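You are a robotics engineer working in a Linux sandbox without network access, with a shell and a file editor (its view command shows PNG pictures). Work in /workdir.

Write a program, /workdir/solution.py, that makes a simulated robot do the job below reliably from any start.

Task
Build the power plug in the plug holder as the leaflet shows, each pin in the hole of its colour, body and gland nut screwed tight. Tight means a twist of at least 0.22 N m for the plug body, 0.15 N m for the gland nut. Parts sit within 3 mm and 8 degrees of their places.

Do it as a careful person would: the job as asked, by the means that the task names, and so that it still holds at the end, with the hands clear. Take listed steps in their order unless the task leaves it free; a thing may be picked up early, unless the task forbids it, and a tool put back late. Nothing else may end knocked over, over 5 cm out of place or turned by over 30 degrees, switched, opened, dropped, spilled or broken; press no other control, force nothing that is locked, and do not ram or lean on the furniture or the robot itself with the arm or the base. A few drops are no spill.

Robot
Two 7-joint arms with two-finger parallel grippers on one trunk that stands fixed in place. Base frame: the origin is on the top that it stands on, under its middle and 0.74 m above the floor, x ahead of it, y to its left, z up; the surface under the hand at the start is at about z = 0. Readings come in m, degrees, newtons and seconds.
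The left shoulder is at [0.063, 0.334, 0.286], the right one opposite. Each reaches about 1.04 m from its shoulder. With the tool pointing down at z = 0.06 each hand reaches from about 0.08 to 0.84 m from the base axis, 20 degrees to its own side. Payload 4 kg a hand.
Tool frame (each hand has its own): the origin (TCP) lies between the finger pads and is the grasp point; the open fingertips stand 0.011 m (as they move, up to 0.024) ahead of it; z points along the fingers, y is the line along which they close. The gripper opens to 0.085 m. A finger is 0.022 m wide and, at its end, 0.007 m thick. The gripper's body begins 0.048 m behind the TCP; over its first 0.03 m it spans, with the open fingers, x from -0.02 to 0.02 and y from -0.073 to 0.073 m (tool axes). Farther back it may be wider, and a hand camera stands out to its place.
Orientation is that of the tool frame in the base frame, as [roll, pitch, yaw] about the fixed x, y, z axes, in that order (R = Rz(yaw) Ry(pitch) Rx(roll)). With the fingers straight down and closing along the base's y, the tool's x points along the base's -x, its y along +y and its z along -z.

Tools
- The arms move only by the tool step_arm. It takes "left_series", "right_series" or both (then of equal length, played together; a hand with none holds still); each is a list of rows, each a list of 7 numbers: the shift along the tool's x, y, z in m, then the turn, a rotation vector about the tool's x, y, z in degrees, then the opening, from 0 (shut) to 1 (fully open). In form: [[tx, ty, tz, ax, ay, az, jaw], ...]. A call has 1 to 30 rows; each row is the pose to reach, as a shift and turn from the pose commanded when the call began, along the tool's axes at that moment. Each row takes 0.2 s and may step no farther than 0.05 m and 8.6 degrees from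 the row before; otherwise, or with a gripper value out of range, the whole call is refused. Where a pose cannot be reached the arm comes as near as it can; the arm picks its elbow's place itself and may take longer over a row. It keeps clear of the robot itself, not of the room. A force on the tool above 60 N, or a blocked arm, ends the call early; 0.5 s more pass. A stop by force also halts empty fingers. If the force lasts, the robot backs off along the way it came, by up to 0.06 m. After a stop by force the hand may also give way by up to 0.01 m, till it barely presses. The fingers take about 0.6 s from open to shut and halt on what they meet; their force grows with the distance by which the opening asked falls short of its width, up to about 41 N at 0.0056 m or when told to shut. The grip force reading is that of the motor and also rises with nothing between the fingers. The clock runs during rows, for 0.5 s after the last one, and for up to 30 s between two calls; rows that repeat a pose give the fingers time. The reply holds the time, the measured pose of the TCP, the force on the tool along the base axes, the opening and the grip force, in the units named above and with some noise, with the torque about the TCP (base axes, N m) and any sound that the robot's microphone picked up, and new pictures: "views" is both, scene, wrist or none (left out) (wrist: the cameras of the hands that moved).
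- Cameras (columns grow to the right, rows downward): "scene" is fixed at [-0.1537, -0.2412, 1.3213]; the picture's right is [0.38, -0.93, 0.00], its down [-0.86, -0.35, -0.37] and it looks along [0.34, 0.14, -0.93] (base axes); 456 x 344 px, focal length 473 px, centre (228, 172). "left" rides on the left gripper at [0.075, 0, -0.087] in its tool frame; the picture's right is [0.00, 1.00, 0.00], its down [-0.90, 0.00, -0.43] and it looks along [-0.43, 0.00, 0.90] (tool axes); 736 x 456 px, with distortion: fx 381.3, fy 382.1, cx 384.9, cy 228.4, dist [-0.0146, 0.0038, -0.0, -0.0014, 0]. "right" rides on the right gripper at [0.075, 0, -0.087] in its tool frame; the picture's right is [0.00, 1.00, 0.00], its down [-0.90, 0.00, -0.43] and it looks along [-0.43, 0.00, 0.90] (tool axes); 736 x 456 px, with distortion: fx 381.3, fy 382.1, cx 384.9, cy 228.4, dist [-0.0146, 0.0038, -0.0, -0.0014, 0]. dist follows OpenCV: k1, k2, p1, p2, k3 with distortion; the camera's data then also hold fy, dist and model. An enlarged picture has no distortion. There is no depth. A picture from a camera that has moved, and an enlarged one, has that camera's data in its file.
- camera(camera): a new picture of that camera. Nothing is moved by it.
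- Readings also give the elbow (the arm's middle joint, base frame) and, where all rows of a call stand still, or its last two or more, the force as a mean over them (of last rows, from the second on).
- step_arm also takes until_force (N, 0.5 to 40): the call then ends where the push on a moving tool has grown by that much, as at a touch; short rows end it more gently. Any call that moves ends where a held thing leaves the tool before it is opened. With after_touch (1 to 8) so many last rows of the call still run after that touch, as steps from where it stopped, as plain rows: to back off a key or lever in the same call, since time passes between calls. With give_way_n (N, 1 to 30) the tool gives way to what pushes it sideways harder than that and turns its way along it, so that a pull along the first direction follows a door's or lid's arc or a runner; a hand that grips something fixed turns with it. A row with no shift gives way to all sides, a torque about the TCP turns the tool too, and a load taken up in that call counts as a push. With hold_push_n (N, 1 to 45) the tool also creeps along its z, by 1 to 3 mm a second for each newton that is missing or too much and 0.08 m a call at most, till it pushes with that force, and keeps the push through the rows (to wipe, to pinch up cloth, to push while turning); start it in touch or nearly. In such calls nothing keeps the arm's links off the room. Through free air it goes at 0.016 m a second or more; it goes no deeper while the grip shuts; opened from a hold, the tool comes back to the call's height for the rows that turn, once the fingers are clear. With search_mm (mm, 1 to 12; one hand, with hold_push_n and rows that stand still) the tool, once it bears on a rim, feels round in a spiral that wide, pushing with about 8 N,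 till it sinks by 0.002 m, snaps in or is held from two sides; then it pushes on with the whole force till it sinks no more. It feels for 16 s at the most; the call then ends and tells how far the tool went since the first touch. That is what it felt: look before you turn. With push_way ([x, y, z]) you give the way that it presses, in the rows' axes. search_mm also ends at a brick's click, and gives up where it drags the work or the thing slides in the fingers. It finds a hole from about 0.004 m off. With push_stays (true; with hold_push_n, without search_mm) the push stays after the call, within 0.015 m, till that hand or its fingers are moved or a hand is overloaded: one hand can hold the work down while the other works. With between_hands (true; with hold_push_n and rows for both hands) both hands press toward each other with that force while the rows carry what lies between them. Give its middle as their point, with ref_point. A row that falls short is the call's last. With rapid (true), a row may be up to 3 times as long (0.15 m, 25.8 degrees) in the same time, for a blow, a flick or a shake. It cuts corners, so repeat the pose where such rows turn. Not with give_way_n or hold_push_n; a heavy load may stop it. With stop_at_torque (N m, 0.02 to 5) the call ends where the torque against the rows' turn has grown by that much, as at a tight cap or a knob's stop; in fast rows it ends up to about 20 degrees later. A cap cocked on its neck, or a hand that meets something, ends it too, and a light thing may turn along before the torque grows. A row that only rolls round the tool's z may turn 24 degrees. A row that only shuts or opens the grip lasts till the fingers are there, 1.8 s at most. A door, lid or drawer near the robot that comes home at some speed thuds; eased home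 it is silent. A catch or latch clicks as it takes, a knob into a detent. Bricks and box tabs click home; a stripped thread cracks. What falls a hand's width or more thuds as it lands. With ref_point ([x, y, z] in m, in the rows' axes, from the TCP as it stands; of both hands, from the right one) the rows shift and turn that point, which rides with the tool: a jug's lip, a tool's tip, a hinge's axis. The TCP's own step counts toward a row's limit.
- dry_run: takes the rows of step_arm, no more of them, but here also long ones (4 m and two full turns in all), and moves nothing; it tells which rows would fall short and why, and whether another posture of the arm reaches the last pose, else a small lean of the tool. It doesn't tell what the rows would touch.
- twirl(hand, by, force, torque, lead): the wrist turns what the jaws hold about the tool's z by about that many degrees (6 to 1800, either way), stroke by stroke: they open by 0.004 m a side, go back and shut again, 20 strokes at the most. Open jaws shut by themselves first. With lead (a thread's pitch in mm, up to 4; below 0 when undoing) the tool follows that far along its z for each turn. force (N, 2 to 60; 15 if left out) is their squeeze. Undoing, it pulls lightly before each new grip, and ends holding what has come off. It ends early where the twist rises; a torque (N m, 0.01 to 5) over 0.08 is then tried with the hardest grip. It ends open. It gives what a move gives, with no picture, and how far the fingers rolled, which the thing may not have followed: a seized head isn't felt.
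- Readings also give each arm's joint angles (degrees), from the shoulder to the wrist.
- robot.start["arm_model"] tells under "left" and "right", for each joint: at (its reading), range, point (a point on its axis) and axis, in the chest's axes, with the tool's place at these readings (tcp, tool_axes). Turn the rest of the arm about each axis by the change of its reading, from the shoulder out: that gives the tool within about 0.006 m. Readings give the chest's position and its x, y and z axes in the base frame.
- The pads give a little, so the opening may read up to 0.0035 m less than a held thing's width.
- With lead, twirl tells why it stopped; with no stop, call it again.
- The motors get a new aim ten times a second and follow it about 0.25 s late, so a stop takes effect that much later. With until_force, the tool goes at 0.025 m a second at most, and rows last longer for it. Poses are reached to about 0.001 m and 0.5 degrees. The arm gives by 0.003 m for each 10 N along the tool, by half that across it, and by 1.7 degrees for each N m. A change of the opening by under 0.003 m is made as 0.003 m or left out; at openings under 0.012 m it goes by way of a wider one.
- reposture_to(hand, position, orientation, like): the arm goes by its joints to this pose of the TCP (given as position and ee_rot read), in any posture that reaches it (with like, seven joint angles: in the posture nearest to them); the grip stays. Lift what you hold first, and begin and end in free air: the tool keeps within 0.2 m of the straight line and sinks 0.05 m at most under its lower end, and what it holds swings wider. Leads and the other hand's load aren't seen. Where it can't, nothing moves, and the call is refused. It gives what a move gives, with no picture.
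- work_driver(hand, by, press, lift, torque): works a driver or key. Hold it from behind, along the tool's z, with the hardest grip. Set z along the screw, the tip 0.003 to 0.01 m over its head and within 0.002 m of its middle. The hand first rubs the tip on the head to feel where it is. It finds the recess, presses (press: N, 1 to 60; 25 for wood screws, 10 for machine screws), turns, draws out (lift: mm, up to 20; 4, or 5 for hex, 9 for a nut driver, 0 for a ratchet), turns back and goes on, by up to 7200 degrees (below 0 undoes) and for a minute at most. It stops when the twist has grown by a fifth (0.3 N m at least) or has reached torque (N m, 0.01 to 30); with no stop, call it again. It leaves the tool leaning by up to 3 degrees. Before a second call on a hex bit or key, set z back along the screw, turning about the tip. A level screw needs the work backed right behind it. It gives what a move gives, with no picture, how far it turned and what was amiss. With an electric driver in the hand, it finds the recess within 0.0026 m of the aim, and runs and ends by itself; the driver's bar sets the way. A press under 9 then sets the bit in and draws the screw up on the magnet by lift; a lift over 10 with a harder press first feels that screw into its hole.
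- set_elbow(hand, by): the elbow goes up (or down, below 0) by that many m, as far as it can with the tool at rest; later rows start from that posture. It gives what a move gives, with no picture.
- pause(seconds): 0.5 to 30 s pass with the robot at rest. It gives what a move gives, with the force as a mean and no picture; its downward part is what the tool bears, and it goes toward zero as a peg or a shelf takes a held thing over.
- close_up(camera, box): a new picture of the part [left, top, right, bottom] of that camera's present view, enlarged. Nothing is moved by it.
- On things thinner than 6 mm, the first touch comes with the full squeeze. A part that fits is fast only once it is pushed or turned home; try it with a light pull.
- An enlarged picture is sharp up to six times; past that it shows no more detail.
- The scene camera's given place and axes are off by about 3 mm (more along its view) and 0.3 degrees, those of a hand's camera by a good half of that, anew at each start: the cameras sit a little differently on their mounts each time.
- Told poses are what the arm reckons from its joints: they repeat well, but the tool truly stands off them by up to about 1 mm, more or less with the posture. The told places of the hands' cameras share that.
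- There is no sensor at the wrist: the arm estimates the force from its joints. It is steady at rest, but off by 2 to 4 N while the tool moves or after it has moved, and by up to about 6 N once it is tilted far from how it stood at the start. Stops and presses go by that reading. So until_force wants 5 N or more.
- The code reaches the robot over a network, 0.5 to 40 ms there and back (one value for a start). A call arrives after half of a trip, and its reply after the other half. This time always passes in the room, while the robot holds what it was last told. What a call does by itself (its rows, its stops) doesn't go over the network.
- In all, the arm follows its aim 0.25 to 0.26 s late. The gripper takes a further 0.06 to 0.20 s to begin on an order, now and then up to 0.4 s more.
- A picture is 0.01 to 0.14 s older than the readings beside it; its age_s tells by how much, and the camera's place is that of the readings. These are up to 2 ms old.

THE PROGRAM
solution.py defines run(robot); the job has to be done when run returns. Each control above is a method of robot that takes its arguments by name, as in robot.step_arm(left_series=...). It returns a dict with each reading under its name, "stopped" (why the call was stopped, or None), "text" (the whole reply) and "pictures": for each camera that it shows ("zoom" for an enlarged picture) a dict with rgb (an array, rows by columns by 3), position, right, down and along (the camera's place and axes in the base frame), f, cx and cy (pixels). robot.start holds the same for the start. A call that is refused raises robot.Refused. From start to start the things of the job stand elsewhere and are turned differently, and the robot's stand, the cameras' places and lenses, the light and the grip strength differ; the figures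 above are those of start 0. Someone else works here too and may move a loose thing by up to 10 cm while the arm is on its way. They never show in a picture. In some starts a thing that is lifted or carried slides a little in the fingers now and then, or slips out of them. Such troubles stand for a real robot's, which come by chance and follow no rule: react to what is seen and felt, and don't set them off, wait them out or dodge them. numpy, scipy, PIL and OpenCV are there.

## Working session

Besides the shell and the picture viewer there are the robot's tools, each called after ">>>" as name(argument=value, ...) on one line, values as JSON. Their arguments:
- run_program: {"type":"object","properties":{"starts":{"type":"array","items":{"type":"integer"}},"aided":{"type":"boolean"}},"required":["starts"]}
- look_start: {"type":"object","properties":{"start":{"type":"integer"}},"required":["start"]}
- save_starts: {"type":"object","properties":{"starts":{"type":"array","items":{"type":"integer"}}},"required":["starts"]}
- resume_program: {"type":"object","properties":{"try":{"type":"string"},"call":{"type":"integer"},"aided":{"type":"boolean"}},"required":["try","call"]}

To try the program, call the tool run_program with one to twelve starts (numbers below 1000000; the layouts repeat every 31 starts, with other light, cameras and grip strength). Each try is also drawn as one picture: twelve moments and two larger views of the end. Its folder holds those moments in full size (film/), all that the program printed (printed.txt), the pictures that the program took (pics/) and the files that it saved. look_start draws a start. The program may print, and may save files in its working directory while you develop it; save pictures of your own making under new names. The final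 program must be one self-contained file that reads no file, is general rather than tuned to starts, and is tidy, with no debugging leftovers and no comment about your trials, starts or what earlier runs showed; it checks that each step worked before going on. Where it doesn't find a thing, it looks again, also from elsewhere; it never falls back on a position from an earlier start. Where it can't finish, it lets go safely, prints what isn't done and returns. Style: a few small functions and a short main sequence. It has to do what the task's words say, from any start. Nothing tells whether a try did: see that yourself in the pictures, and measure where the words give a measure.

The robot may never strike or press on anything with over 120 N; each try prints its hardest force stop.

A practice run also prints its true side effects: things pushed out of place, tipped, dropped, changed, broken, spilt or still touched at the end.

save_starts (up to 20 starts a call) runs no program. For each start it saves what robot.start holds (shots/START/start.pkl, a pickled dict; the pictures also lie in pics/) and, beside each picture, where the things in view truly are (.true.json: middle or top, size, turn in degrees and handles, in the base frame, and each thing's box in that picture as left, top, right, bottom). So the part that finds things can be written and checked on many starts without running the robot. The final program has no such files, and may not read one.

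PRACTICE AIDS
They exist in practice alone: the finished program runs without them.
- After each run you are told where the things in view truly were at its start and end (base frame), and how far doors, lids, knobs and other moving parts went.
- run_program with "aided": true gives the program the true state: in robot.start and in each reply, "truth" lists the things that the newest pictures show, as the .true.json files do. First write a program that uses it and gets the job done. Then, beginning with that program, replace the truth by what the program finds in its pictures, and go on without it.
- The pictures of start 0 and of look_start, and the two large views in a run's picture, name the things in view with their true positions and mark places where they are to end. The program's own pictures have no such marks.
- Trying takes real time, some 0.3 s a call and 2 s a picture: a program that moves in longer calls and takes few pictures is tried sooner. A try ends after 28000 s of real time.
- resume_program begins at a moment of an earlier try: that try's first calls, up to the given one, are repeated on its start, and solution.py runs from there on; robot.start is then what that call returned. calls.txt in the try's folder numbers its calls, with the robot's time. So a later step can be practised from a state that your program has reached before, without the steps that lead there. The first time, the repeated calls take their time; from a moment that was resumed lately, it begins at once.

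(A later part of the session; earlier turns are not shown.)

```bash
cd /workdir && sed -n 1,330p src/7_job.py
```

```text
# ---------------------------------------------------------------- the plug

@dataclass(eq=False)
class Part(Thing):
    """A part of the plug. Heights are above its own bottom."""
    width: float  # between the fingers
    hold: float  # how far down the fingers take it
    base: Thing  # what it goes onto
    seat: np.ndarray  # its pose on the base
    clear: float  # how far down there is room for the fingers once it is seated
    slack: float  # so far above its seat it has surely entered
    spins: int = 0  # in how many turns it fits; 0 for any
    thread: tuple = None  # lead (mm), travel and twist
    last_seen = None
    misses = 0
    fell = verified = cramped = upset = on_plug = tight = False

    is_pin = property(lambda self: isinstance(self.shape, Pin))
    lying = property(lambda self: 45 < tilt(self.pose) < 135)
    on_mat = property(lambda self: carry(self.pose, self.shape.hull)[:, 2].min() < 0.004)
    loose = property(lambda self: self.width + (0.008 if self.cramped else 0.016))
    place = property(lambda self: self.base.pose @ self.seat @ lift(-self.thread[1] if self.tight else 0))

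    @property
    def spots(self):
        """The points on its axis at which it may be taken while it lies."""
        return carry(self.pose, [(0, 0, z) for z in ((0.076, 0.048, 0.03, 0.012) if self.is_pin else [self.hold + 0.005])])

    def fills(self, opening):
        return 0.4 * self.width < opening < self.width + 0.005

    def misturn(self, spin):
        """By how much a spin about its axis is off the nearest one that makes no difference."""
        return wrap(spin, 360 / self.spins) if self.spins else 0

    def lose(self, point):
        self.pose, self.last_seen, self.fell, self.verified, self.on_plug = None, point, True, False, False

    def slip(self, point):
        """The part left the fingers at the point. It may have dropped into its place, or a pin back into the rack."""
        there, back = (np.linalg.norm((pose[:3, 3] - point)[:2]) for pose in (self.place, self.pose))
        if there < 0.04:
            self.pose, self.on_plug, self.fell = self.place, True, True
        elif back > 0.1 or not self.is_pin:
            self.lose(point)

    def doubt(self, pose):
        """How far the loose part may be off the pose, in mm and degrees along its own axes."""
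        if 45 < tilt(pose) < 135:
            return [1, 5, 5, 8, 4, 0.01] if abs(pose[2, 1]) < 0.7 else [5, 1, 5, 4, 8, 0.01]
        return [5, 5, 1, *2 * [3 if self.fell else 0.3], 8 if self.spins else 0.01]

    def grasps(self, lean):
        """Tool poses with that lean that take the part as it lies."""
        if self.lying:
            spots = self.spots
            spots[:, 2] = np.maximum(spots[:, 2] - 0.008, 0.001)
            spots, yaws = map(frame, spots), np.degrees(np.arctan2(self.pose[1, 2], self.pose[0, 2])) + np.array([0, 180])
        else:
            upright = self.pose @ lift(self.hold)
            spots = [upright if tilt(self.pose) < 90 else self.pose @ lift(min(0.016, self.shape.height - 0.003)) @ turn("x", 180)]
            yaws = [yaw for yaw in range(0, 360, 15) if self.shape is not CARRIER or abs(wrap(yaw, 180)) <= 45]
        corner = frame((-0.007 * np.sign(lean), 0.0268 * (self.shape is RING), -Fingers(self.width).tip))
        return [spot @ lift(0.004 * abs(np.sin(np.radians(lean)))) @ pointing(yaw, lean) @ corner for spot in spots for yaw in yaws]

    def lowest(self, grasp):
        """The height of the fingertips' lowest corner on the part."""
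        return carry(grasp, [(x, 0, Fingers(self.width).tip) for x in (-0.01, 0.01)])[:, 2].min()

    def seatable(self, grasp):
        return abs(lean_of(grasp)) < 65 and self.clear - self.lowest(grasp) < self.slack - 0.001


def plug(holder):
    """The parts in the leaflet's order."""
    shell = Part("shell", SHELL, "red", 0.0587, 0.032, holder, lift(0.010), 0.024, 0.003, spins=1)
    carrier = Part("carrier", CARRIER, "light", 0.0449, 0.021, shell, lift(0.044), 0.018, 0.009, spins=1)
    pins = [Part(f"{colour} pin", shape, "any", 0.0108, shape.height - 0.017, carrier,
                 frame(np.r_[hole, 50.5] / 1000) @ lift(-shape.height), shape.height + 0.002, 0.038)
            for colour, hole, shape in zip(PIN_COLOURS, HOLES, [EARTH_PIN] + 4 * [PIN])]
    body = Part("body", BODY, "light", 0.0583, 0.023, shell, lift(0.061), 0, 0.003, thread=(3, 0.006, 0.45))
    return [shell, carrier, *pins,
            Part("retainer", RETAINER, "yellow", 0.0484, 0.0025, carrier, lift(0.032), -0.01, 0.005, spins=5),
            Part("ring", RING, "yellow", 0.005, 0.003, shell, lift(0.047), 0.05, 0.055),
            body,
            Part("cage", CAGE, "light", 0.0275, 0.018, body, lift(0.064), 0.013, 0.009),
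            Part("grommet", GROMMET, "black", 0.0268, 0.017, body, lift(0.072), 0.014, 0.009),
            Part("nut", NUT, "red", 0.0449, 0.012, body, lift(0.0745), 0, 0.003, thread=(2.5, 0.0065, 0.35))]


def lean_of(tool):
    return np.degrees(np.arctan2(-tool[2, 0], -tool[2, 2]))


def yaw_of(tool):
    return np.degrees(np.arctan2(-tool[0, 1], tool[1, 1]))


def awkwardness(lean):
    return 0.03 * abs(lean) + 0.01 * max(lean, 0)


def cheapest(ways):
    return min(filter(None, ways), key=lambda way: way.cost, default=None)


def hooked(bearing):
    """The pose of a ring, on its seat, that hangs on the shell's neck with its high side at the bearing."""
    return turn("z", bearing) @ frame((-0.0013, 0, 0.012)) @ turn("y", -14) @ lift(-0.004)


def stripes(view, cage):
    """How strongly the near wall of the cage is striped towards its top."""
    eye = carry(inv(cage), view.eye)
    angles = np.arctan2(eye[1], eye[0]) + np.linspace(-1, 1, 60)
    band = np.c_[0.014 * np.cos(angles), 0.014 * np.sin(angles), 0.0195 + 0 * angles]
    return np.abs(np.diff(sample(view.rgb, view.pixels(carry(cage, band))).mean(1))).sum()


def tinted(view, part, hiding):
    """The share of the part's edges beside which the picture shows its colour."""
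    pixels = view.pixels(visible_edges(view, [(part.shape, part.pose)], hiding)[:, 0])
    return sample(cv2.dilate(view.masks[part.colour], np.ones((9, 9))), pixels).mean()


def keyed_by_colour(view, carrier):
    """The carrier's pose, turned by so many holes that their colours agree."""
    costs = colour_costs(view, carry(carrier, np.array([circle(6.3, 30, *hole)[:, 0] for hole in HOLES]) / 1000))
    return carrier @ turn("z", 72 * np.argmin([np.trace(np.roll(costs, -step, 0)) for step in range(5)]))


# ---------------------------------------------------------------- the job

class Job:
    VIEWPOINTS = [(0.28, -0.26, 180), (0.08, -0.14, 0), (0.28, 0.26, 180), (0.08, 0.14, 0), (0.16, 0.42, -120),
                  (0.3, 0, 180), (0.3, 0.42, -120), (0.16, -0.42, 120), (0.2, 0.1, 90), (0.2, -0.1, -90)]
    LEANS = (0, -15, 15, -30, 30, -45, 45, -60, 60)

    def __init__(self, robot):
        self.holder, self.rack = Thing("holder", HOLDER, "light"), Thing("rack", RACK, "light")
        self.parts, self.stack = plug(self.holder), [self.holder]
        self.bench = Bench([self.holder, self.rack, *self.parts])
        left, right = self.hands = [Hand(robot, side, self.bench) for side in ("left", "right")]
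        left.other, right.other = right, left

    pieces = property(lambda self: [(thing.shape, thing.pose) for thing in self.stack])
    top = property(lambda self: max(thing.pose[2, 3] + thing.shape.height for thing in self.stack))

    def reach(self, runs, openings, ignore=(), extra=0):
        """Bring whichever hand does it best to any of the runs, each of which may cost extra. Gives the way."""
        ways = []
        for hand in self.hands:
            for way, cost in zip(hand.ways(runs, openings, ignore), np.broadcast_to(extra, len(runs))):
                if way:
                    way.cost += cost + 0.4 * hand.parked
                    ways.append(way)
        if not ways:
            raise Trouble("neither hand has room there")
        way = cheapest(ways)
        way.hand.travel(way, Fingers.OPEN if any(openings) else 0)
        return way

    # ------------------------------------------------------------ finding

    def aim_camera(self, point, yaw, distance=0.5, leans=(-25, 0)):
        """Bring a hand's camera to look at the point, if possible with that yaw and the first lean."""
        turns, leans = np.array(list(itertools.product(range(-180, 180, 20), leans))).T
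        back = frame(-carry(Hand.CAMERA, (0, 0, distance)))
        runs = [[frame(point) @ pointing(yaw + angle, lean) @ back] for angle, lean in zip(turns, leans)]
        return self.reach(runs, [Fingers.OPEN], extra=0.015 * np.abs(turns) + 0.04 * np.abs(leans - leans[0])).hand

    def search(self, things, viewpoints, first=1):
        """Look down from one viewpoint after another, the first few at least, till all things are found. Gives the views."""
        views = []
        for count, (x, y, yaw) in enumerate(viewpoints, 1):
            try:
                views.append(self.aim_camera((x, y, 0), yaw).glance())
                self.bench.note(views[-1])
            except Trouble as trouble:
                print(f"No look at [{x:.2f}, {y:.2f}]: {trouble}.")
            for thing in things * (count >= first):
                if thing.pose is None:
                    thing.pose = find(thing, views, self.bench, least=0.6 - 0.03 * (count - first))
            if all(thing.pose is not None for thing in things):
                break
        self.bench.chart()
        return views

    def survey(self):
        """Find all things, the holder's mark, and which pin stands where in the rack."""
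        for hand in self.hands:
            x, y, z = hand.aim[:3, 3]
            hand.move(frame((x - 0.1, np.clip(y, -0.36, 0.36), z + 0.1), hand.aim[:3, :3]))
            hand.glance()
        loose = sorted((part for part in self.parts if not part.is_pin), key=lambda part: -part.shape.height)
        things = [self.holder, self.rack, *loose]
        views = self.search(things, self.VIEWPOINTS, first=5)
        for thing in things:
            if thing.pose is None:
                raise Trouble(f"the {thing.name} can't be found")
        sides, mark = [self.holder.pose, self.holder.pose @ turn("z", 180)], circle(3, 10, x=43.3)[:, 0] / 1000
        self.holder.pose = max(sides, key=lambda pose: sum(sample(view.masks["yellow"], view.pixels(carry(pose, mark))).sum() for view in views))
        self.read_rack()

    def read_rack(self):
        for yaw in (180, 0, 90):
            hand = self.aim_camera(self.rack.centre + [0, 0, 0.04], heading(self.rack.pose) + yaw, 0.28, leans=[0])
            view = hand.look(RACK, self.rack.pose @ lift(0.03), margin=0.03)
            pieces = [(RACK, self.rack.pose), *((PIN, self.rack.pose @ socket) for socket in SOCKETS)]
            score, motion = fit(view, pieces, self.rack.pose, [4, 4, 1, 0.2, 0.2, 3], hand.fingers)
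            if score > 0.3:
                self.rack.pose = motion @ self.rack.pose
                poses = [self.rack.pose @ socket for socket in SOCKETS]
                fronts = [0.0053 * (view.eye - pose[:3, 3]) / np.linalg.norm((view.eye - pose[:3, 3])[:2]) * [1, 1, 0] for pose in poses]
                sleeves = [carry(pose, np.linspace((0, 0, 0.069), (0, 0, 0.079), 9)) + front for pose, front in zip(poses, fronts)]
                pins = [part for part in self.parts if part.is_pin]
                for socket, colour in zip(*linear_sum_assignment(colour_costs(view, np.array(sleeves)))):
                    pins[colour].pose = poses[socket]
                return
        raise Trouble("the pins don't show in the rack")

    def sight(self, hand, part, afresh):
        """Measure a loose part closely; afresh, also which way round it is. Tells whether it is there."""
        shape, anyhow = part.shape, afresh and (part.fell or tilt(part.pose) > 135)
        view = hand.look(shape, part.pose, margin=0.025 if anyhow else 0.012)
        hiding = hand.fingers + [(RACK, self.rack.pose)] + self.pieces * (not part.on_mat)
        fits = [measure(view, shape, [pose], part.doubt(pose), hiding) for pose in (tumbles(part) if anyhow else [part.pose])]
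        if afresh and part.spins:
            ways_up = {round(tilt(pose) / 90): pose for _, pose in sorted(fits, key=lambda result: result[0])}
            fits = [measure(view, shape, likely_spins(view, shape, pose, hiding), [1, 1, 1, 0.3, 0.3, 4], hiding) for pose in ways_up.values()]
        score, pose = best(fits)
        if score < (0.32 if anyhow else 0.25) or score < 0.55 and part.on_mat and match(view, part, pose)[0] < 0.3:
            return False
        if shape is CARRIER and tilt(pose) < 45:
            pose = keyed_by_colour(view, pose)
        if shape is CAGE:
            pose = max(pose, flipped(shape, pose), key=lambda pose: stripes(view, pose))
        part.pose, part.verified = pose, True
        return True

    def sight_stack(self, hand, hiding=()):
        """Measure the holder with all that is in it."""
        view = hand.look(HOLDER, self.holder.pose @ np.diag([0.8, 0.8, self.top / HOLDER.height, 1]), margin=0.004)
        score, motion = fit(view, self.pieces, self.holder.pose, [3, 3, 1, 0.2, 0.2, 2], [*hand.fingers, *hiding])
        if score < 0.25:
            hand.barred.append(hand.way.poses[0])
            raise Trouble("the plug doesn't show in the holder")
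        for thing in self.stack:
            thing.pose = motion @ thing.pose
        return view, motion

    def sight_held(self, hand, part):
        """Measure how the part sits in the fingers, where it may have slid or swung."""
        pose = hand.pose @ inv(hand.grasp)
        view, hiding = hand.look(part.shape, pose, margin=0.012), hand.fingers + self.pieces
        pivot = frame(carry(hand.pose, (0, 0, Fingers(part.width).tip - 0.008)), hand.pose[:3, :3])
        fits = []
        for slide, swing in ((0, 0), (0.004, 0), (0.008, 0), *((0.002, swing) for swing in (-0.16, -0.1, -0.05, 0.05, 0.1, 0.16))):
            start, doubt = lift(-slide) @ nudge([0, 0, 0, 0, swing, 0], pivot) @ pose, 2 if slide else 1
            score, motion = fit(view, [(part.shape, start)], pivot, doubt * np.array([1.5, 0.5, 1.5, 0.3, 2, 2 if part.spins else 0.3]), hiding)
            fits.append((score - 0.05 * doubt, motion @ start))
        score, pose = best(fits)
        if score < 0.2:
            raise Trouble(f"the {part.name} doesn't show in the fingers")
        hand.grasp = inv(pose) @ hand.pose
        return pose

    # ------------------------------------------------------------ planning

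    def rise(self, part, grasp):
        """How far above its seat the part is clear of the plug, and the fingers are clear of the seated part."""
        return 0.012 + max(self.top - part.place[2, 3], part.shape.height - part.lowest(grasp))

    def placings(self, hand, part, grasps):
        """For each grasp, the best way to seat the part: from beside the plug, where the camera sees both, over it and down."""
        spins = [turn("z", angle) for angle in range(0, 360, 360 // part.spins if part.spins else 15)]
        top, runs = np.r_[self.holder.pose[:2, 3], self.top], []
        for grasp in grasps:
            column, row = np.int32(hand.lens.size * [0.52, 0.27])
            if silhouette(hand.camera(grasp), part.shape, np.eye(4))[:row + 20, column].any():
                column *= 0.45
            for spin in spins:
                seated = part.place @ spin @ grasp
                above = lift(self.rise(part, grasp)) @ seated
                aside = top - hand.camera(above).at_height((column, row), self.top)
                runs.append([lift(max(0, part.clear - part.lowest(grasp))) @ seated, above, frame(aside / 2) @ above, frame(aside) @ above])
        ways = hand.ways(runs, [part.width, Fingers.OPEN], [*self.stack, part])
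        return [cheapest(ways[start:start + len(spins)]) for start in range(0, len(ways), len(spins))]

    def settings(self, hand, part, grasp):
        """The best way to set the part down where both hands have room for it: upright if the grasp allows it."""
        spots = self.bench.GRID[::4, ::4]
        spots = spots[(self.bench.room(spots, [part]) > 0.06) & (spots[..., 0] > 0.1)]
        far = sum(np.abs(np.linalg.norm(spots - each.arm.base, axis=1) - 0.42) for each in (hand, *self.hands))
        for pose in [np.eye(4)] * (not part.is_pin) + [laid(part.shape), laid(part.shape) @ turn("z", 180)]:
            tool = pose @ turn("z", -yaw_of(grasp)) @ grasp
            later = [pointing(0, np.copysign(45, -pose[0, 2] * np.cos(np.radians(yaw_of(tool)))))] * int(tilt(pose) > 45)
            runs = [[frame(spot) @ turn("z", yaw) @ tool for tool in (*(frame(tool[:3, 3]) @ turn("z", yaw_of(tool)) @ each for each in later), lift(0.002) @ tool, lift(0.03) @ tool)]
                    for spot in spots[np.argsort(far)[:12]] for yaw in range(0, 360, 30)]
            way = abs(lean_of(tool)) < 65 and cheapest(hand.ways(runs, [part.width, part.loose], [part]))
            if way:
                way.cost += 6 * (tilt(pose) > 45)
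                return way
        return None

    def pickings(self, hand, part, lean):
        """The ways to take the part with that lean, the best first."""
        top, runs = carry(part.pose, part.shape.hull)[:, 2].max(), []
        for tool in part.grasps(lean):
            near = lift(top + 0.02 - carry(tool, (0, 0, Fingers(part.width).tip))[2]) @ tool
            for roll in (0, -15, 15, -30, 30) if part.cramped and part.lying and not part.is_pin else [0]:
                runs.append(part.pose @ turn("z", roll) @ inv(part.pose) @ [tool, lift(0.015) @ tool, near, near @ lift(-0.07)])
        ignore = [part] if part.on_mat else [part, *self.stack]
        return sorted(filter(None, hand.ways(runs, [part.width, part.loose], ignore)), key=lambda way: way.cost)

    def plan(self, part):
        """The best way to take the part so that it can be seated, or else so that it can be set down in a better place."""
        plans, ways = [], []
        for lean, hand in itertools.product(self.LEANS, self.hands):
            if plans and min(cost for cost, _ in plans) < awkwardness(lean) + 1.2 and not part.lying:
                break
            picks = self.pickings(hand, part, lean)[:None if part.spins or part.lying else 2]
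            ways += [(way.cost + awkwardness(lean), way) for way in picks[:1]]
            picks = [way for way in picks if part.seatable(inv(part.pose) @ way.poses[0]) and not (part.spins and part.lying)]
            for pick, placing in zip(picks, self.placings(hand, part, [inv(part.pose) @ way.poses[0] for way in picks])):
                if placing:
                    cost = pick.cost + placing.cost + 0.2 * hand.parked + awkwardness(lean) / 2 + awkwardness(lean_of(placing.poses[0]))
                    plans.append((cost + 0.1 * np.abs(placing.posture - pick.posture).max() * (part.spins == 1), pick))
```

```bash
cd /workdir && sed -n 330,622p src/7_job.py
```

```text
                    plans.append((cost + 0.1 * np.abs(placing.posture - pick.posture).max() * (part.spins == 1), pick))
        for cost, pick in ways if not plans else ():
            setting = self.settings(pick.hand, part, inv(part.pose) @ pick.poses[0])
            if setting:
                plans.append((cost + setting.cost, pick))
        return min(plans, key=lambda plan: plan[0], default=(0, None))[1]

    # ------------------------------------------------------------ handling

    def dismiss(self, part):
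        """The part is not where it was thought to be."""
        if part.fell and not part.verified:
            part.mistaken += (part.centre,)
        part.lose(part.centre)

    def find_again(self, part):
        """Look for a lost part, first where it was last seen.

        If it doesn't show, look on the plug next, or else draw what looks most like it into the open."""
        views = self.search([part], [(*part.last_seen[:2], 180), (*part.last_seen[:2], 0), *self.VIEWPOINTS])
        if part.pose is None:
            part.mistaken, part.misses = (), part.misses + 1
            part.pose = find(part, views, self.bench, least=0.15)
            if part.pose is None or part.misses % 2 == 0:
                part.pose, part.on_plug = part.place, True
            else:
                self.draw(part)
            raise Trouble(f"the {part.name} can't be found")
        for other in self.parts[self.parts.index(part) + 1:]:  # they may have been shifted as well
            pose = None if other.is_pin else find(other, views, self.bench, least=0.6)
            if pose is not None and np.linalg.norm(carry(pose, (0, 0, other.shape.height / 2)) - other.centre) > 0.008:
                other.pose, other.fell = pose, True

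    def draw(self, part):
        """Press on a part with the fingers shut, and draw it along the mat to where there is more room to take it."""
        hull = carry(part.pose, part.shape.hull)
        top = hull[:, 2].max()
        shifts = [carry(turn("z", bearing), (length, 0, 0)) for bearing in range(0, 360, 20) for length in (0.03, 0.08, 0.15)]
        lanes = np.linspace(shifts, 0, 5, axis=1)
        room = self.bench.room(part.centre + lanes, [part])
        gaps = self.bench.gap(np.insert(hull + lanes[:, :, None], 3, 0, axis=-1), [part]).min(2)
        free = np.flatnonzero((gaps.min(1) > gaps[:, -1] - 0.003) & (room.min(1) > room[:, -1] - 0.005))
        gains = 70 * np.minimum(room[:, 0], 0.09) - 10 * np.linalg.norm(shifts, axis=1)
        runs, costs = [], []
        for (x, y, _), yaw, lean in itertools.product(part.spots, range(0, 360, 30), self.LEANS):
            tool = frame((x, y, top + abs(lean) / 5000)) @ pointing(yaw, lean) @ lift(-Fingers(0).tip)
            for lane in sorted(free, key=lambda lane: -gains[lane])[:12]:
                runs.append([*(frame(shift) @ tool for shift in lanes[lane, ::2]), lift(0.015) @ tool, lift(0.015) @ tool @ lift(-0.06)])
                costs.append(awkwardness(lean) - gains[lane])
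        self.dismiss(part)
        way = self.reach(runs, [0], [part], costs)
        hand, (end, _, start, near, _) = way.hand, way.poses
        hand.move(near)
        hand.move(lift(-min(top, 0.012)) @ start, until_force=7, step=0.003)
        hand.move(lift(-0.003) @ hand.aim)
        hand.move(frame((end - start)[:3, 3]) @ hand.aim, until_force=20, step=0.005)
        hand.move(lift(0.02) @ hand.aim, lift(0.02) @ hand.aim @ lift(-0.06), step=0.02)

    def make_room(self, part):
        """First look at the mat round a part that can't be taken, and allow for a closer fit. Failing that, move the part."""
        if not part.cramped:
            part.cramped = True
            return self.search([], [(*part.centre[:2], 180)])
        with contextlib.suppress(Trouble):
            if not self.sight(self.aim_camera(part.centre, 180, 0.25), part, True):
                return self.dismiss(part)
        self.draw(part)

    def pick(self, part):
        """Look at the part from far and from near. If it lies as planned, take it."""
        way, planned = self.plan(part), part.pose
        if not way:
            return self.make_room(part)
        hand, (tool, _, near, _) = way.hand, way.poses
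        hand.travel(way)
        for afresh in (True, False):
            if not afresh:
                hand.move(near)
            if not self.sight(hand, part, afresh):
                return self.dismiss(part)
            spin = heading(inv(planned) @ part.pose)
            part.pose = part.pose @ turn("z", -spin if part.lying else part.misturn(spin) - spin)
            change = inv(planned) @ part.pose
            if np.linalg.norm(change[:3, 3]) > 0.006 or np.linalg.norm(rotvec(change)) > 8:
                return None
        tool, near = part.pose @ inv(planned) @ [tool, near]
        hand.jaw = part.loose
        hand.move(near, rest=2)
        hand.move(tool, until_force=10, step=0.005)
        if np.linalg.norm((hand.pose - tool)[:3, 3]) < 0.003:
            hand.grip(0)
            if part.fills(hand.opening):
                hand.held, hand.grasp, part.upset, part.misses = part, inv(part.pose) @ hand.pose, part.lying, 0
            else:
                hand.grip(part.loose)
        hand.move(near, step=0.02)
        if not hand.held:
            hand.barred.append(way.poses[0])
            if part.on_mat:
                self.dismiss(part)
            raise Trouble(f"the fingers missed the {part.name}")

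    def put(self, hand, part):
        """Put the held part on the plug; if this grasp won't do for that, set it down to take it anew."""
        fit_for_it = part.seatable(hand.grasp) and not (part.spins and part.upset)
        placing = fit_for_it and self.placings(hand, part, [hand.grasp])[0]
        part.misses += 1
        if placing and not (part.misses > 3 and self.settings(hand, part, hand.grasp)):
            hand.travel(placing)
            self.insert(hand, part)
        else:
            self.set_down(hand, part)

    def insert(self, hand, part):
        """Measure the held part and its place, lower it in, and let go if it has entered."""
        held = self.sight_held(hand, part)
        view, _ = self.sight_stack(hand, [(part.shape, held)])
        hiding = [piece for piece in self.pieces if piece[1] is not part.base.pose] + hand.fingers + [(part.shape, held)]
        score, pose = measure(view, part.base.shape, [part.base.pose], [0.5, 0.5, 0.2, 0.05, 0.05, 2], hiding)
        place = (pose if score > 0.3 else part.base.pose) @ part.seat
        spin = heading(inv(place) @ held)
        seated = place @ turn("z", spin - part.misturn(spin)) @ hand.grasp
        above = lift(self.rise(part, hand.grasp)) @ seated
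        hand.move(above, step=0.02)
        hand.move(lift(max(-0.003, part.clear - part.lowest(hand.grasp))) @ seated, until_force=10, step=0.004)
        if (hand.pose - seated)[2, 3] > part.slack:
            hand.feel_in(3 if part.misses < 3 else 5)
        if (hand.pose - seated)[2, 3] < part.slack:
            hand.let_go(part.loose)
            part.pose, part.on_plug, hand.jaw = place, True, Fingers.OPEN
        hand.move(above, step=0.02)
        if hand.held:
            raise Trouble(f"the {part.name} didn't go in")

    def set_down(self, hand, part):
        way = self.settings(hand, part, hand.grasp)
        if not way:
            raise Trouble(f"there is no room to set the {part.name} down")
        hand.travel(way)
        self.lay(hand, part)

    def lay(self, hand, part):
        """Lower the held part till it rests, let go and rise."""
        down = lift(-carry(hand.aim @ inv(hand.grasp), part.shape.hull)[:, 2].min()) @ hand.aim
        hand.move(lift(-0.003) @ down, until_force=8, step=0.003)
        hand.let_go(part.loose)
        part.pose = down @ inv(hand.grasp)
        hand.move(lift(0.08) @ hand.aim, step=0.02)

    def over_plug(self, part, runs, openings=(Fingers.OPEN,), extra=0):
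        """Bring a hand over the part on the plug along the best of the runs. Gives the hand, and the run as measured from there."""
        way = self.reach(runs, openings, [*self.stack, part], extra)
        motion = self.sight_stack(way.hand, [(part.shape, part.pose)])[1]
        part.pose = motion @ part.pose
        return way.hand, motion @ way.poses

    def check(self, part):
        """Measure the part on the plug, from another side after each miss. Tells whether it sits in its place."""
        swing = 90 * (part.misses > 1)
        yaws, yaw = np.arange(0, 360, 15), next(yaw_of(hand.aim) for hand in self.hands if not hand.parked)
        spot = frame((*self.holder.pose[:2, 3], max(self.top, part.place[2, 3] + part.shape.height) + 0.04))
        hand, _ = self.over_plug(part, [[spot @ pointing(yaw + angle, 0)] for angle in yaws], extra=0.02 * np.maximum(swing - np.abs(wrap(yaws)), 0))
        view = hand.look(part.shape, part.place @ lift(0.005), margin=0.012)
        hiding, least = hand.fingers + self.pieces, 0.25 if part.shape is CAGE else 0.38
        if part.shape is RING:
            poses, spread = [part.place @ hooked(bearing) for bearing in range(0, 360, 45)], [0.7, 0.7, 2, 4, 4, 0.01]
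        else:
            poses, spread = [part.place @ lift(height) for height in (0.008, 0.018)], [1, 1, 3, 1, 1, 3 if part.spins else 0.01]
        seated, raised = (measure(view, part.shape, some, spread, hiding) for some in ([part.place], poses))
        score, part.pose = best([(seated[0] + 0.03, seated[1]), raised])
        if score < least:
            cocked = [pose @ turn("zxz", [-bearing, 10, bearing]) for pose in poses[:2] for bearing in range(0, 360, 60)]
            score, part.pose = measure(view, part.shape, cocked, [1, 1, 3, 4, 4, spread[5]], hiding)
        if score < least or part.fell and tinted(view, part, hiding) < 0.7:
            part.lose(part.place[:3, 3])
            raise Trouble(f"the {part.name} doesn't show on the plug")
        change = inv(part.place) @ part.pose
        return abs(change[2, 3]) < 0.0025 and tilt(change) < 4

    def unhook(self, ring):
        """Stroke the low side of a ring that hangs on the shell's neck upwards, so that it comes level and drops."""
        low = np.degrees(np.arctan2(ring.pose[1, 2], ring.pose[0, 2]))
        half, tip = Fingers.OPEN / 2, Fingers(Fingers.OPEN).tip
        path = [(0.025, 0.002), (0.033, 0.002), (half, 0.002), (half, 0.08)]
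        choices = list(itertools.product(range(-40, 41, 10), (-90, 90), (0, -20, 20)))
        runs = [[frame(ring.place[:3, 3]) @ turn("z", low + side) @ frame((radius - half, 0, height + abs(lean) / 5000))
                 @ pointing(yaw, lean) @ lift(-tip) for radius, height in path] for side, yaw, lean in choices]
        hand, (pressed, near, beside, above) = self.over_plug(ring, runs, extra=np.abs(choices) @ [0.2, 0, 0.3])
        if hand.move(beside, until_force=10, step=0.005):
            hand.move(near, step=0.005)
            hand.move(pressed, until_force=10, step=0.001)
            touching = frame((pressed - near)[:3, 3] / 16) @ hand.aim
            hand.move(touching, lift(0.012) @ touching, step=0.001)
            hand.move(lift(0.012) @ beside, step=0.004)
        hand.move(above)

    def press_home(self, ring):
        """Press the ring down onto the shoulder with both fingertips. Tells whether it got there."""
        opening = 0.0545
        home = frame(ring.place[:3, 3]) @ lift(RING.height + Fingers(opening).tip)
        runs = [[home @ lift(height) @ pointing(yaw, 0) for height in (0, 0.07)] for yaw in range(0, 360, 15)]
        hand, (home, above) = self.over_plug(ring, runs, [opening, Fingers.OPEN])
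        hand.grip(opening)
        hand.move(lift(-0.003) @ home, until_force=10, step=0.004)
        there = (hand.pose - home)[2, 3] < 0.002
        hand.move(above, step=0.02)
        return there

    def screw(self, part):
        """Turn the part home, in short strokes so that the hand's camera stays clear."""
        lead, _, twist = part.thread
        grip = frame(part.pose[:3, 3]) @ lift(part.hold + Fingers(part.width).tip)
        yaws, strokes = np.array(list(itertools.product(range(0, 360, 15), (75, 50, 30)))).T
        runs = [[*(grip @ pointing(yaw - angle, 0) for angle in (stroke + 15, stroke / 2, -10, 0)),
                 lift(part.shape.height + 0.01) @ grip @ pointing(yaw, 0)] for yaw, stroke in zip(yaws, strokes)]
        hand, (end, *_, start, above) = self.over_plug(part, runs, [part.width, part.loose], extra=150 / strokes)
        stroke = round(rotvec(inv(start) @ end)[2]) - 15
        hand.jaw = part.loose
        hand.move(start, until_force=10, step=0.005)
        for _ in range(1800 // stroke):
            stopped = hand.call("twirl", hand=hand.side, by=stroke, force=20, torque=twist, lead=lead)
            hand.aim, part.tight = hand.pose, "rose to the torque" in (stopped or "")
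            hand.move(frame((*start[:2, 3], hand.pose[2, 3]), start[:3, :3]))
            if part.tight:
                break
        hand.jaw = Fingers.OPEN
        hand.move(above)

    def finish(self, part):
        """Look at a part that is on the plug and do what it still needs. Tells whether it needed nothing."""
        seated = self.check(part)
        if part.shape is RING and tilt(part.pose) < 11:
            part.misses += 1
            if self.press_home(part):
                part.pose = part.place
                return True
        elif seated and (part.tight or not part.thread):
            return True
        elif seated:
            self.screw(part)
        elif part.shape is RING:
            self.unhook(part)
        elif part.tight:
            raise Trouble(f"the {part.name} is tight but not home")
        else:
            part.on_plug = False
            raise Trouble(f"the {part.name} doesn't sit in its place")
        return False

    def build_in(self, part):
        """Take whichever step the part needs next, till it is in its place."""
        troubles = []
        for hand in self.hands:
            hand.barred, hand.unreached = [], []
        for _ in range(40):
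            try:
                hand = next((hand for hand in self.hands if hand.held), None)
                if hand:
                    self.put(hand, part)
                elif part.pose is None:
                    self.find_again(part)
                elif not part.on_plug:
                    self.pick(part)
                elif self.finish(part):
                    return self.stack.append(part)
            except Trouble as trouble:
                if troubles.count(str(trouble)) > 5:
                    raise
                troubles.append(str(trouble))
                print(f"Trying again: {trouble}.")
        raise Trouble(f"the {part.name} could not be built in")

    def withdraw(self):
        """Put down what is still held, in a good place or else just below, and draw the arms back."""
        for hand, step in itertools.product(self.hands, (self.set_down, self.lay, None)):
            try:
                if not step:
                    hand.park()
                elif hand.held:
                    step(hand, hand.held)
            except Trouble as trouble:
                print(f"While the {hand.side} hand withdrew: {trouble}.")


def run(robot):
    job = Job(robot)
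    try:
        job.survey()
        for part in job.parts:
            job.build_in(part)
    except Trouble as trouble:
        print(f"Not done: {', '.join(part.name for part in job.parts if part not in job.stack)}, because {trouble}.")
    job.withdraw()
```

```bash
cd /workdir && cat src/4_room.py src/6_hand.py
```

```text
# ---------------------------------------------------------------- room to move

def corner_gap(a, b):
    """The distance from a corner, given those from its two sides; below zero inside."""
    return np.hypot(np.maximum(a, 0), np.maximum(b, 0)) + np.minimum(np.maximum(a, b), 0)


def block_gap(points, block):
    """The distance of the points from a block (half length, half width, rounding, bottom, top)."""
    length, width, rounding, bottom, top = block
    side = corner_gap(np.abs(points[..., 0]) - length, np.abs(points[..., 1]) - width) - rounding
    return corner_gap(side, np.maximum(bottom - points[..., 2], points[..., 2] - top))


def ball_gap(balls, others):
    """The least distance between two sets of balls (x, y, z, radius)."""
    balls, others = balls[..., :, None, :], others[..., None, :, :]
    return (np.linalg.norm(balls[..., :3] - others[..., :3], axis=-1) - balls[..., 3] - others[..., 3]).min((-1, -2))


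def carry_balls(poses, balls):
    centres = balls[:, :3] @ poses[..., :3, :3].swapaxes(-1, -2) + poses[..., None, :3, 3]
    return np.concatenate([centres, np.broadcast_to(balls[:, 3:], centres.shape[:-1] + (1,))], -1)


def rod(start, end, radius, count):
    return np.insert(np.linspace(start, end, count, axis=-2), 3, radius, axis=-1)


@dataclass(eq=False)
class Thing:
    name: str
    shape: Shape
    colour: str
    pose = None  # while it is not known
    mistaken = ()  # places where something else was taken for it

    centre = property(lambda self: carry(self.pose, (0, 0, self.shape.height / 2)))

    def gap(self, points):
        local = carry(inv(self.pose), points)
        return np.min([block_gap(local, block) for block in self.shape.blocks], 0)


class Bench:
    """What stands on the bench, as far as it has been seen."""
    CELL = 0.01
    GRID = np.stack(np.meshgrid(np.arange(-0.5, 1, CELL), np.arange(-1.1, 1.1, CELL), 0.0, indexing="ij"), -1)[:, :, 0]
    MAST = [(np.eye(4), (0, 0, 0.052, 0, 0.05)), (np.eye(4), (0, 0, 0.035, 0, 0.1)),
            (frame((-0.02, 0, 0)), (0.093, 0.028, 0, 0.085, 0.11)), (frame((-0.12, 0, 0)), (0.04, 0.09, 0.06, 0.8, 1.1)),
            (lift(0.1) @ turn("y", -10.5) @ frame((-0.3, 0, 0)), (0.3, 0, 0.026, 0, 0.75))]  # no arm reaches round its back
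    SLOPE = ((0, 0.04), (2, 0.07), (4, 0.11), (7, 0.28))  # how high the leaning leaflet may be, so many cells behind its foot

    def __init__(self, things):
        self.things, self.feet = things, [np.zeros(3)]
        self.floor = 0.15  # nothing is known at first, so the arms stay high
        self.seen = self.mat = np.zeros(self.GRID.shape[:2], bool)
        self.pallor = np.zeros(self.mat.shape)
        self.fence_off(self.GRID[..., 0] > 0.4, -0.45, 0.5)

    def note(self, view):
        """Add what the view shows of the mat. The bench is the stretch of mat in front of the robot."""
        pixels = view.pixels(self.GRID)
        self.seen = self.seen | (view.shows(pixels) & (sample(view.masks["mat"], pixels) > 0.9))
        self.pallor += view.shows(pixels) * sample(view.masks["light"] - view.masks["yellow"], pixels)
        patches = label(binary_opening(self.seen))[0]
        front = patches[np.linalg.norm(self.GRID - [0.2, 0, 0], axis=-1) < 0.25]
        self.mat = binary_fill_holes(self.seen & binary_dilation(patches == np.bincount(front[front > 0], minlength=1).argmax()))

    def chart(self):
        """Fence off what is not mat, now that all things on it are known."""
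        across, self.floor = self.GRID[..., 1][self.mat], 0
        self.fence_off(~binary_fill_holes(self.mat | self.covered()) & (self.GRID[..., 0] > 0.3), across.min(initial=0), across.max(initial=0))

    def fence_off(self, stock, right, left):
        """Keep the arms from the stock's cells and all behind them, from the next bench, and from the shelf at the left."""
        x, y, stock = self.GRID[..., 0], self.GRID[..., 1], np.logical_or.accumulate(stock)
        behind = [np.pad(stock, ((cells, 0), (0, 0)))[:len(stock)] for cells in range(19)]
        white = np.sum(self.pallor * (stock & ~behind[4] & (x > 0.32)), 0) > 0
        leaflet = binary_opening(white, iterations=15)
        zones = [(behind[cells], top) for cells, top in self.SLOPE]
        zones += [(stock & ~leaflet | (y < right - 0.05), 0.16), (behind[18] | (x > 0.05) & ((y < right - 0.25) | (y > left)), 2.0)]
        self.fences = [(self.CELL * (distance_transform_edt(~cells) - distance_transform_edt(cells)), top) for cells, top in zones]

    def cells(self, points):
        cell = np.round((points[..., :2] - self.GRID[0, 0, :2]) / self.CELL).astype(int)
        return tuple(np.moveaxis(np.clip(cell, 0, np.array(self.mat.shape) - 1), -1, 0))

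    def others(self, ignore):
        return [thing for thing in self.things if thing.pose is not None and thing not in ignore]

    def covered(self, ignore=()):
        """The cells on which things stand, or the robot itself."""
        gaps = [thing.gap(self.GRID + [0, 0, thing.centre[2]]) for thing in self.others(ignore)]
        return np.min(gaps + [np.linalg.norm(self.GRID - foot, axis=-1) - 0.06 for foot in self.feet], 0) < 0.012

    def room(self, points, ignore):
        """How far the mat is free round each point, but for the things to ignore."""
        return self.CELL * distance_transform_edt(self.mat & ~self.covered(ignore))[self.cells(points)]

    def detour(self, line, part):
        """The shifts that bend a line so that the part is carried round other things rather than over them."""
        share, pulls = np.linspace(0, 1, len(line))[:, None], np.array(list(itertools.product(np.arange(-3, 4) / 10, repeat=4)))[:, None]
        shifts = 3 * share * (1 - share) * (pulls[..., :2] * (1 - share) + pulls[..., 2:] * share)
        tolls = 1 + 20 * np.exp(-self.room(line + shifts, [part]) / 0.03)
        return shifts[np.sum(tolls * np.linalg.norm(np.gradient(line + shifts, axis=1), axis=2), 1).argmin()]

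    def gap(self, balls, ignore=()):
        """The distance of each ball from whatever stands about, but for the things to ignore."""
        points, cells = balls[..., :3], self.cells(balls)
        gaps = np.min([corner_gap(fence[cells], points[..., 2] - top) for fence, top in self.fences], 0)
        for pose, block in self.MAST:
            gaps = np.minimum(gaps, block_gap(carry(inv(pose), points), block))
        low = points[..., 2] - balls[..., 3] < 0.24
        near = gaps[low]
        for thing in self.others(ignore):
            near = np.minimum(near, thing.gap(points[low]))
        gaps[low] = near
        return np.minimum(gaps, points[..., 2] - self.floor) - balls[..., 3]


class Arm:
    """An arm's joints, from the robot's own model."""
    MARGINS = np.radians([4, 4, 4, 2, 4, 3, 8])

    def __init__(self, model, chest):
        self.at = np.radians(model["at"])
        self.low, self.high = np.radians(model["range"]).T + [self.MARGINS, -self.MARGINS]
        self.low[5] = np.radians(25)  # the wrist stays bent the same way
        self.points = np.array(model["point"]) + chest
        self.axes = np.array(model["axis"]) / np.linalg.norm(model["axis"], axis=1)[:, None]
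        self.tool = frame(np.array(model["tcp"]) + chest, Rotation.from_matrix(np.array(model["tool_axes"]).T).as_matrix())
        self.base = self.points[0] * [1, 1, 0]
        self.column = np.vstack([rod(self.base + [0, 0, 0.02], self.base + [0, 0, 0.22], 0.05, 9),
                                 [*self.base[:2], self.points[1, 2], 0.068], [*(self.base + [-0.05, 0, 0.03]), 0.045]])
        low, high = self.low.copy(), self.high.copy()
        low[1:3], high[2] = np.radians([-40, -25]), np.radians(25)
        self.stock = np.random.default_rng(0).uniform(low, high, (30000, 7))
        self.index = KDTree(self.traits(self.forward(self.stock)[2]))

    @staticmethod
    def traits(tools):
        return np.hstack([tools[:, :3, 3] - 0.31 * tools[:, :3, 2], 0.15 * tools[:, :3, 2], 0.08 * tools[:, :3, 0]])

    def forward(self, postures):
        """The joints' places and axes, and the tool's pose, for each posture."""
        spin, shift = np.tile(np.eye(3), (len(postures), 1, 1)), np.zeros((len(postures), 3))
        points, axes = [], []
        for point, axis, angles in zip(self.points, self.axes, (postures - self.at).T[..., None, None]):
            points.append(spin @ point + shift)
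            axes.append(spin @ axis)
            cross = np.cross(np.eye(3), axis)
            spin = spin @ (np.eye(3) + np.sin(angles) * cross + (1 - np.cos(angles)) * (cross @ cross))
            shift = points[-1] - spin @ point
        tools = np.tile(np.eye(4), (len(postures), 1, 1))
        tools[:, :3, :3], tools[:, :3, 3] = spin @ self.tool[:3, :3], spin @ self.tool[:3, 3] + shift
        return np.stack(points, 1), np.stack(axes, 1), tools

    def guesses(self, goals, count):
        """Postures with the elbow up that bring the tool near each goal."""
        return self.stock[self.index.query(self.traits(goals), count)[1]].reshape(-1, 7)

    def solve(self, goals, postures):
        """The postures near the given ones that reach the goals, and which of them do."""
        postures, left = postures.copy(), np.arange(len(goals))
        for _ in range(25):
            points, axes, tools = self.forward(postures[left])
            spins = Rotation.from_matrix(goals[left, :3, :3] @ tools[:, :3, :3].swapaxes(1, 2)).as_rotvec()
            miss = np.hstack([goals[left, :3, 3] - tools[:, :3, 3], 0.3 * spins])
            gain = np.concatenate([np.cross(axes, tools[:, None, :3, 3] - points), 0.3 * axes], 2)
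            step = (gain @ np.linalg.solve(gain.swapaxes(1, 2) @ gain + 1e-4 * np.eye(6), miss[..., None]))[..., 0]
            step /= np.maximum(1, np.abs(step).max(1, keepdims=True) / 0.4)
            postures[left] = np.clip(postures[left] + step, self.low, self.high)
            left = left[np.linalg.norm(miss, axis=1) > 5e-4]
            if not len(left):
                break
        return postures, ~np.isin(np.arange(len(goals)), left)

    def links(self, postures):
        """Balls that cover the upper arm, the forearm and the wrist; and the tool's poses."""
        points, _, tools = self.forward(postures)
        return (rod(points[:, 1], points[:, 3], 0.06, 9), rod(points[:, 3], points[:, 5], 0.055, 8)[:, 1:],
                rod(points[:, 5], tools[:, :3, 3] - 0.15 * tools[:, :3, 2], 0.048, 6)[:, 1:], tools)


# ---------------------------------------------------------------- a hand

@dataclass
class Way:
    """Tool poses in a straight run, the last of which a hand can travel to in the given posture."""
    hand: "Hand"
    poses: np.ndarray
    posture: np.ndarray
    cost: float


class Hand:
    CAMERA = frame((0.075, 0, -0.0873)) @ turn("zy", [90, -25.47])
    PARKED = np.radians([48, -27, -43, 49, 72, 108, -31])  # drawn back above its own base

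    def __init__(self, robot, side, bench):
        self.robot, self.side, self.bench, self.reply = robot, side, bench, robot.start
        self.arm = Arm(robot.start["arm_model"][side], np.array(robot.start["chest position"]))
        bench.feet.append(self.arm.base)
        self.lens = Camera(robot.start["pictures"][side], np.eye(4))
        self.aim, self.jaw = self.pose, Fingers.OPEN
        self.mount, self.mount_score = self.CAMERA, 0.3
        self.other = self.way = self.held = self.grasp = None
        self.parked = self.still = False
        self.barred, self.unreached = [], []  # tool poses and postures that are not to be planned again
        self.trail = [self.PARKED]  # the postures by which it came here
        self.chance = np.random.default_rng(0)

    pose = property(lambda self: frame(self.reading("position")) @ turn("xyz", self.reading("ee_rot")))
    posture = property(lambda self: np.radians(self.reading("joint angles")))
    opening = property(lambda self: self.reading("opening"))
    fingers = property(lambda self: [(Fingers(self.opening), self.pose)])

    def reading(self, name):
        return self.reply[f"{self.side}_{name}"]

    def astray(self):
        return np.linalg.norm((self.pose - self.aim)[:3, 3])

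    # ------------------------------------------------------------ clearance

    def balls(self, posture):
        """Balls that cover the whole arm."""
        *links, tools = self.arm.links(posture[None])
        return np.vstack([self.arm.column, *(link[0] for link in links), carry_balls(tools[0], Fingers(0.085).balls()[-16:])])

    def gaps(self, postures, balls, other, ignore=()):
        """The arm's distances from the other arm, from itself and from the room; and the tool's from the room."""
        upper, fore, wrist, tools = self.arm.links(postures)
        tool, arm = carry_balls(tools, balls), np.concatenate([upper[:, 2:], fore, wrist], 1)
        front = np.concatenate([wrist, tool], 1)
        own = np.minimum(ball_gap(front, self.arm.column), ball_gap(front[:, 2:], upper))
        apart = ball_gap(np.concatenate([arm, tool], 1), other) - 0.02
        return np.c_[apart, own, self.bench.gap(arm)], self.bench.gap(tool, ignore)

    def ways(self, runs, openings, ignore=()):
        """The best way along each run of tool poses, or None where the arm can't follow it or has no room."""
        runs, ways = np.asarray(runs), [None] * len(runs)
        if not ways:
            return ways
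        if len(runs) > 300:
            return self.ways(runs[:300], openings, ignore) + self.ways(runs[300:], openings, ignore)
        balls = np.vstack([Fingers(opening).balls() for opening in openings])
        roomy = self.bench.gap(carry_balls(runs, balls), ignore).min((1, 2)) > 0
        for pose in self.barred:
            roomy &= np.abs(runs[:, 0] - pose).max((1, 2)) > 0.05
        which = np.repeat(np.flatnonzero(roomy), 5)
        if not len(which):
            return ways
        postures, costs = self.arm.guesses(runs[roomy, 0], 5), np.zeros(len(which))
        other = self.other.balls(self.PARKED)
        for step in range(runs.shape[1]):
            postures, good = self.arm.solve(runs[which, step], postures)
            arm, tool = self.gaps(postures, balls, other, ignore)
            tight = np.c_[arm, tool + np.where(balls[:, 3] < 0.01, 0.01, 0)].min(1)
            slack = np.minimum(postures - self.arm.low, self.arm.high - postures).min(1)
            costs = np.maximum(costs, 2 * np.maximum(1 - tight / 0.02, 0) + np.maximum(1 - slack / 0.15, 0))
            for posture in self.unreached:
                good &= np.abs(postures - posture)[:, :4].max(1) > 0.3
            good &= (arm[:, 0] > -0.012) & (arm[:, 1:].min(1) > 0.002)
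            which, postures, costs = which[good], postures[good], costs[good]
            if not len(which):
                return ways
        costs += 0.5 * np.abs(postures[:, 2]) + 0.04 * np.abs(postures - self.posture).sum(1)
        for best in np.argsort(-costs):
            ways[which[best]] = Way(self, runs[which[best]], postures[best], costs[best])
        return ways

    def loaded(self):
        """Balls that cover the hand and what it holds, in the tool frame."""
        load = carry(inv(self.grasp), self.held.shape.hull[::3]) if self.held else np.zeros((0, 3))
        return np.vstack([Fingers(self.opening).balls(), np.insert(load, 3, 0.003, axis=1)])

    def clearances(self, postures):
        return np.hstack(self.gaps(postures, self.loaded(), self.other.balls(self.other.posture), [self.held]))

    def keeps_clear(self, postures, margin):
        """Whether all of the arm keeps the margin on the path, or near its ends only gains room."""
        gaps = self.clearances(postures)
        leaving, arriving = np.maximum.accumulate(gaps), np.maximum.accumulate(gaps[::-1])[::-1]
        return (gaps > np.minimum(margin, np.minimum(leaving, arriving) - 0.003)).all()

    def glide(self, way):
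        """Tool poses that lead to the way over whatever stands between; a held part stays as low as it can. Or None."""
        postures, balls = np.linspace(self.posture, way.posture, 41), self.loaded()
        tools = self.arm.forward(postures)[2]
        tools[[0, -1]] = self.aim, way.poses[-1]
        detour = self.bench.detour(tools[:, :2, 3], self.held) if self.held else 0
        for bend, margin in itertools.product((1, 0.5, 0) if self.held else [0], (0.02, 0.006)):
            path = tools.copy()
            path[:, :2, 3] += bend * detour
            run = np.cumsum([0, *np.linalg.norm(np.diff(path[:, :2, 3], axis=0), axis=1)])
            heights, left = path[:, 2, 3], np.arange(len(path))
            heights[1:-1] = 0 if self.held else np.linspace(*heights[[0, -1]], len(path))[1:-1]
            while len(left) and heights.max() < 0.6:
                left = left[self.bench.gap(carry_balls(path[left], balls), [self.held]).min(1) < margin]
                heights[left] += 0.008
            heights[:] = np.max(heights - 1.2 * np.abs(run - run[:, None]), 1)
            solved, good = self.arm.solve(path, postures)
            if not len(left) and good.all() and np.abs(np.diff(solved, axis=0)).max() < 0.5 and self.keeps_clear(solved, 0.005):
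                return [*path, way.poses[-1]]
        return None

    def route(self, goal):
        """Postures that lead clear of everything from here to the goal."""
        ends = np.array([self.posture, goal])
        raised = [self.arm.solve(lift(height) @ self.arm.forward(ends)[2], ends)[0] for height in (0.06, 0.14, 0.25)]
        straight = np.linspace(*ends, 21)
        tightest = straight[self.clearances(straight).min(1).argmin()]
        middles = np.vstack([straight[::10], 3 * [tightest], np.c_[ends[:, 0], 2 * [self.PARKED[1:]]]])
        scatter = middles + np.linspace(0.1, 0.7, 40)[:, None, None] * self.chance.normal(size=(40, *middles.shape))
        vias = np.clip(np.vstack([*raised, *scatter]), self.arm.low + 0.1, self.arm.high - 0.1)
        vias = vias[self.arm.forward(vias)[2][:, 2, 3] > 0.16]
        room = self.clearances(vias).min(1)
        for margin in (0.025, 0.008, 0):
            nodes = np.vstack([ends, self.trail[-8:], vias[room > margin + 0.01]])
            chain = shortest_chain(nodes * [3, 3, 2, 2, 1, 1, 0.5], lambda leg: self.keeps_clear(between(*nodes[leg], 0.04), margin))
            if chain:
                return nodes[chain]
        self.unreached.append(goal)
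        raise Trouble(f"no clear route for the {self.side} arm")

    # ------------------------------------------------------------ moving

    def call(self, tool, **arguments):
        try:
            self.reply = getattr(self.robot, tool)(**arguments)
        except self.robot.Refused as refusal:
            raise Refusal(f"{tool} was refused: {refusal}") from None
        stopped, self.still = self.reply["stopped"], tool == "pause"
        if stopped:
            self.aim = self.pose
        if self.held and not self.held.fills(self.opening):
            part, self.held = self.held, None
            part.slip(self.pose[:3, 3])
            raise Trouble(f"the {part.name} slipped out of the fingers")
        return stopped

    def step(self, poses, **options):
        rows = [[*change[:3, 3], *rotvec(change), self.jaw / Fingers.OPEN] for change in inv(self.aim) @ poses]
        self.aim = poses[-1]
        return self.call("step_arm", views="none", **{f"{self.side}_series": rows}, **options)

    def move(self, *goals, step=0.04, rest=0, **options):
        """Go straight from goal to goal, and rest for so many rows. Tells whether the tool got there."""
        poses = np.array([*paced(np.array([self.aim, *goals]), step), *rest * goals[-1:]])
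        for leg in np.array_split(poses, 1 + len(poses) // 23):
            if self.step(leg, **options) or self.astray() > 0.008:
                self.aim = self.pose
                return False
        return True

    def feel_in(self, width):
        """Feel round so many mm wide, bearing down lightly, till the held part sinks into its place."""
        self.step(np.array(2 * [self.aim]), hold_push_n=10, search_mm=width, push_way=(-self.aim[2, :3]).tolist())
        self.aim = self.pose

    def grip(self, opening):
        if self.jaw != min(opening, Fingers.OPEN):
            self.jaw = min(opening, Fingers.OPEN)
            self.move(self.aim, rest=1)

    def let_go(self, opening):
        self.held = None
        self.grip(opening)

    def repose(self, posture, tool):
        """Go to the tool pose by the joints, or else along the path that the tool would take. Tells whether it got there."""
        angles = Rotation.from_matrix(tool[:3, :3]).as_euler("xyz", degrees=True)
        try:
            stopped = self.call("reposture_to", hand=self.side, position=tool[:3, 3].tolist(), orientation=angles.tolist(),
                                like=np.degrees(posture).tolist())
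        except Refusal:
            return self.move(*self.arm.forward(between(self.posture, posture, 0.05))[2][1:-1], tool, step=0.025)
        self.aim = self.pose if stopped else tool
        return not stopped

    def follow(self, corners, goal=None):
        """Go through the postures, in stages so short that the tool keeps to that path."""
        stages = np.vstack([np.linspace(a, b, 2 + int(np.abs(b - a)[:6].max() / 0.9))[1:] for a, b in itertools.pairwise(corners)])
        tools = self.arm.forward(stages)[2]
        self.trail.extend(corners)
        if goal is not None:
            tools[-1] = goal
        if not all(map(self.repose, stages, tools)):
            raise Trouble(f"the {self.side} arm was stopped on its way")

    def park(self):
        if not self.parked:
            self.follow(self.route(self.PARKED))
            self.parked = True

    def travel(self, way, opening=Fingers.OPEN):
        """Go to the outer end of the way. A way that can't be reached is not planned again."""
        self.other.park()
        if not self.held:
            self.grip(opening)
        path = None if self.parked else self.glide(way)
        self.parked, self.way = False, way
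        try:
            if not (path and self.move(*path, step=0.025 if self.held else 0.045)):
                self.follow(self.route(way.posture), way.poses[-1])
        except Trouble:
            self.barred.append(way.poses[0])
            raise

    # ------------------------------------------------------------ looking

    def camera(self, tool):
        return self.lens.but(pose=tool @ self.mount)

    def settle(self):
        """Come to rest, and reckon from the measured pose if the aim has strayed from it."""
        if not self.still:
            self.call("pause", seconds=0.5)
        if self.astray() > 0.0015:
            self.aim = self.pose

    def glance(self):
        """The whole picture of the hand's camera. With the fingers open, it also tells how the camera sits."""
        self.settle()
        view = View(self.robot.camera(camera=self.side)["pictures"][self.side], self.CAMERA)
        if self.opening > Fingers.OPEN - 0.001:
            score, motion = fit(view, [(Bare(Fingers(Fingers.OPEN)), np.eye(4))], view.pose, [1.5, 1.5, 2, 0.12, 0.12, 0.12])
            if score > self.mount_score:
                self.mount, self.mount_score = inv(motion) @ self.CAMERA, score
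        return view.but(pose=self.pose @ self.mount)

    def look(self, shape, pose, margin=0.008):
        """An enlarged picture of a shape."""
        self.settle()
        camera = self.camera(self.pose)
        pixels, margin = camera.pixels(carry(pose, shape.hull)), 1000 * margin / camera.pixel_size(pose[:3, 3])
        corner = np.clip(pixels.min(0) - margin, 0, camera.size - 40)
        box = np.r_[corner, np.clip(pixels.max(0) + margin, corner + 40, camera.size)].astype(int).tolist()
        return View(self.robot.close_up(camera=self.side, box=box)["pictures"]["zoom"], camera.pose)
```

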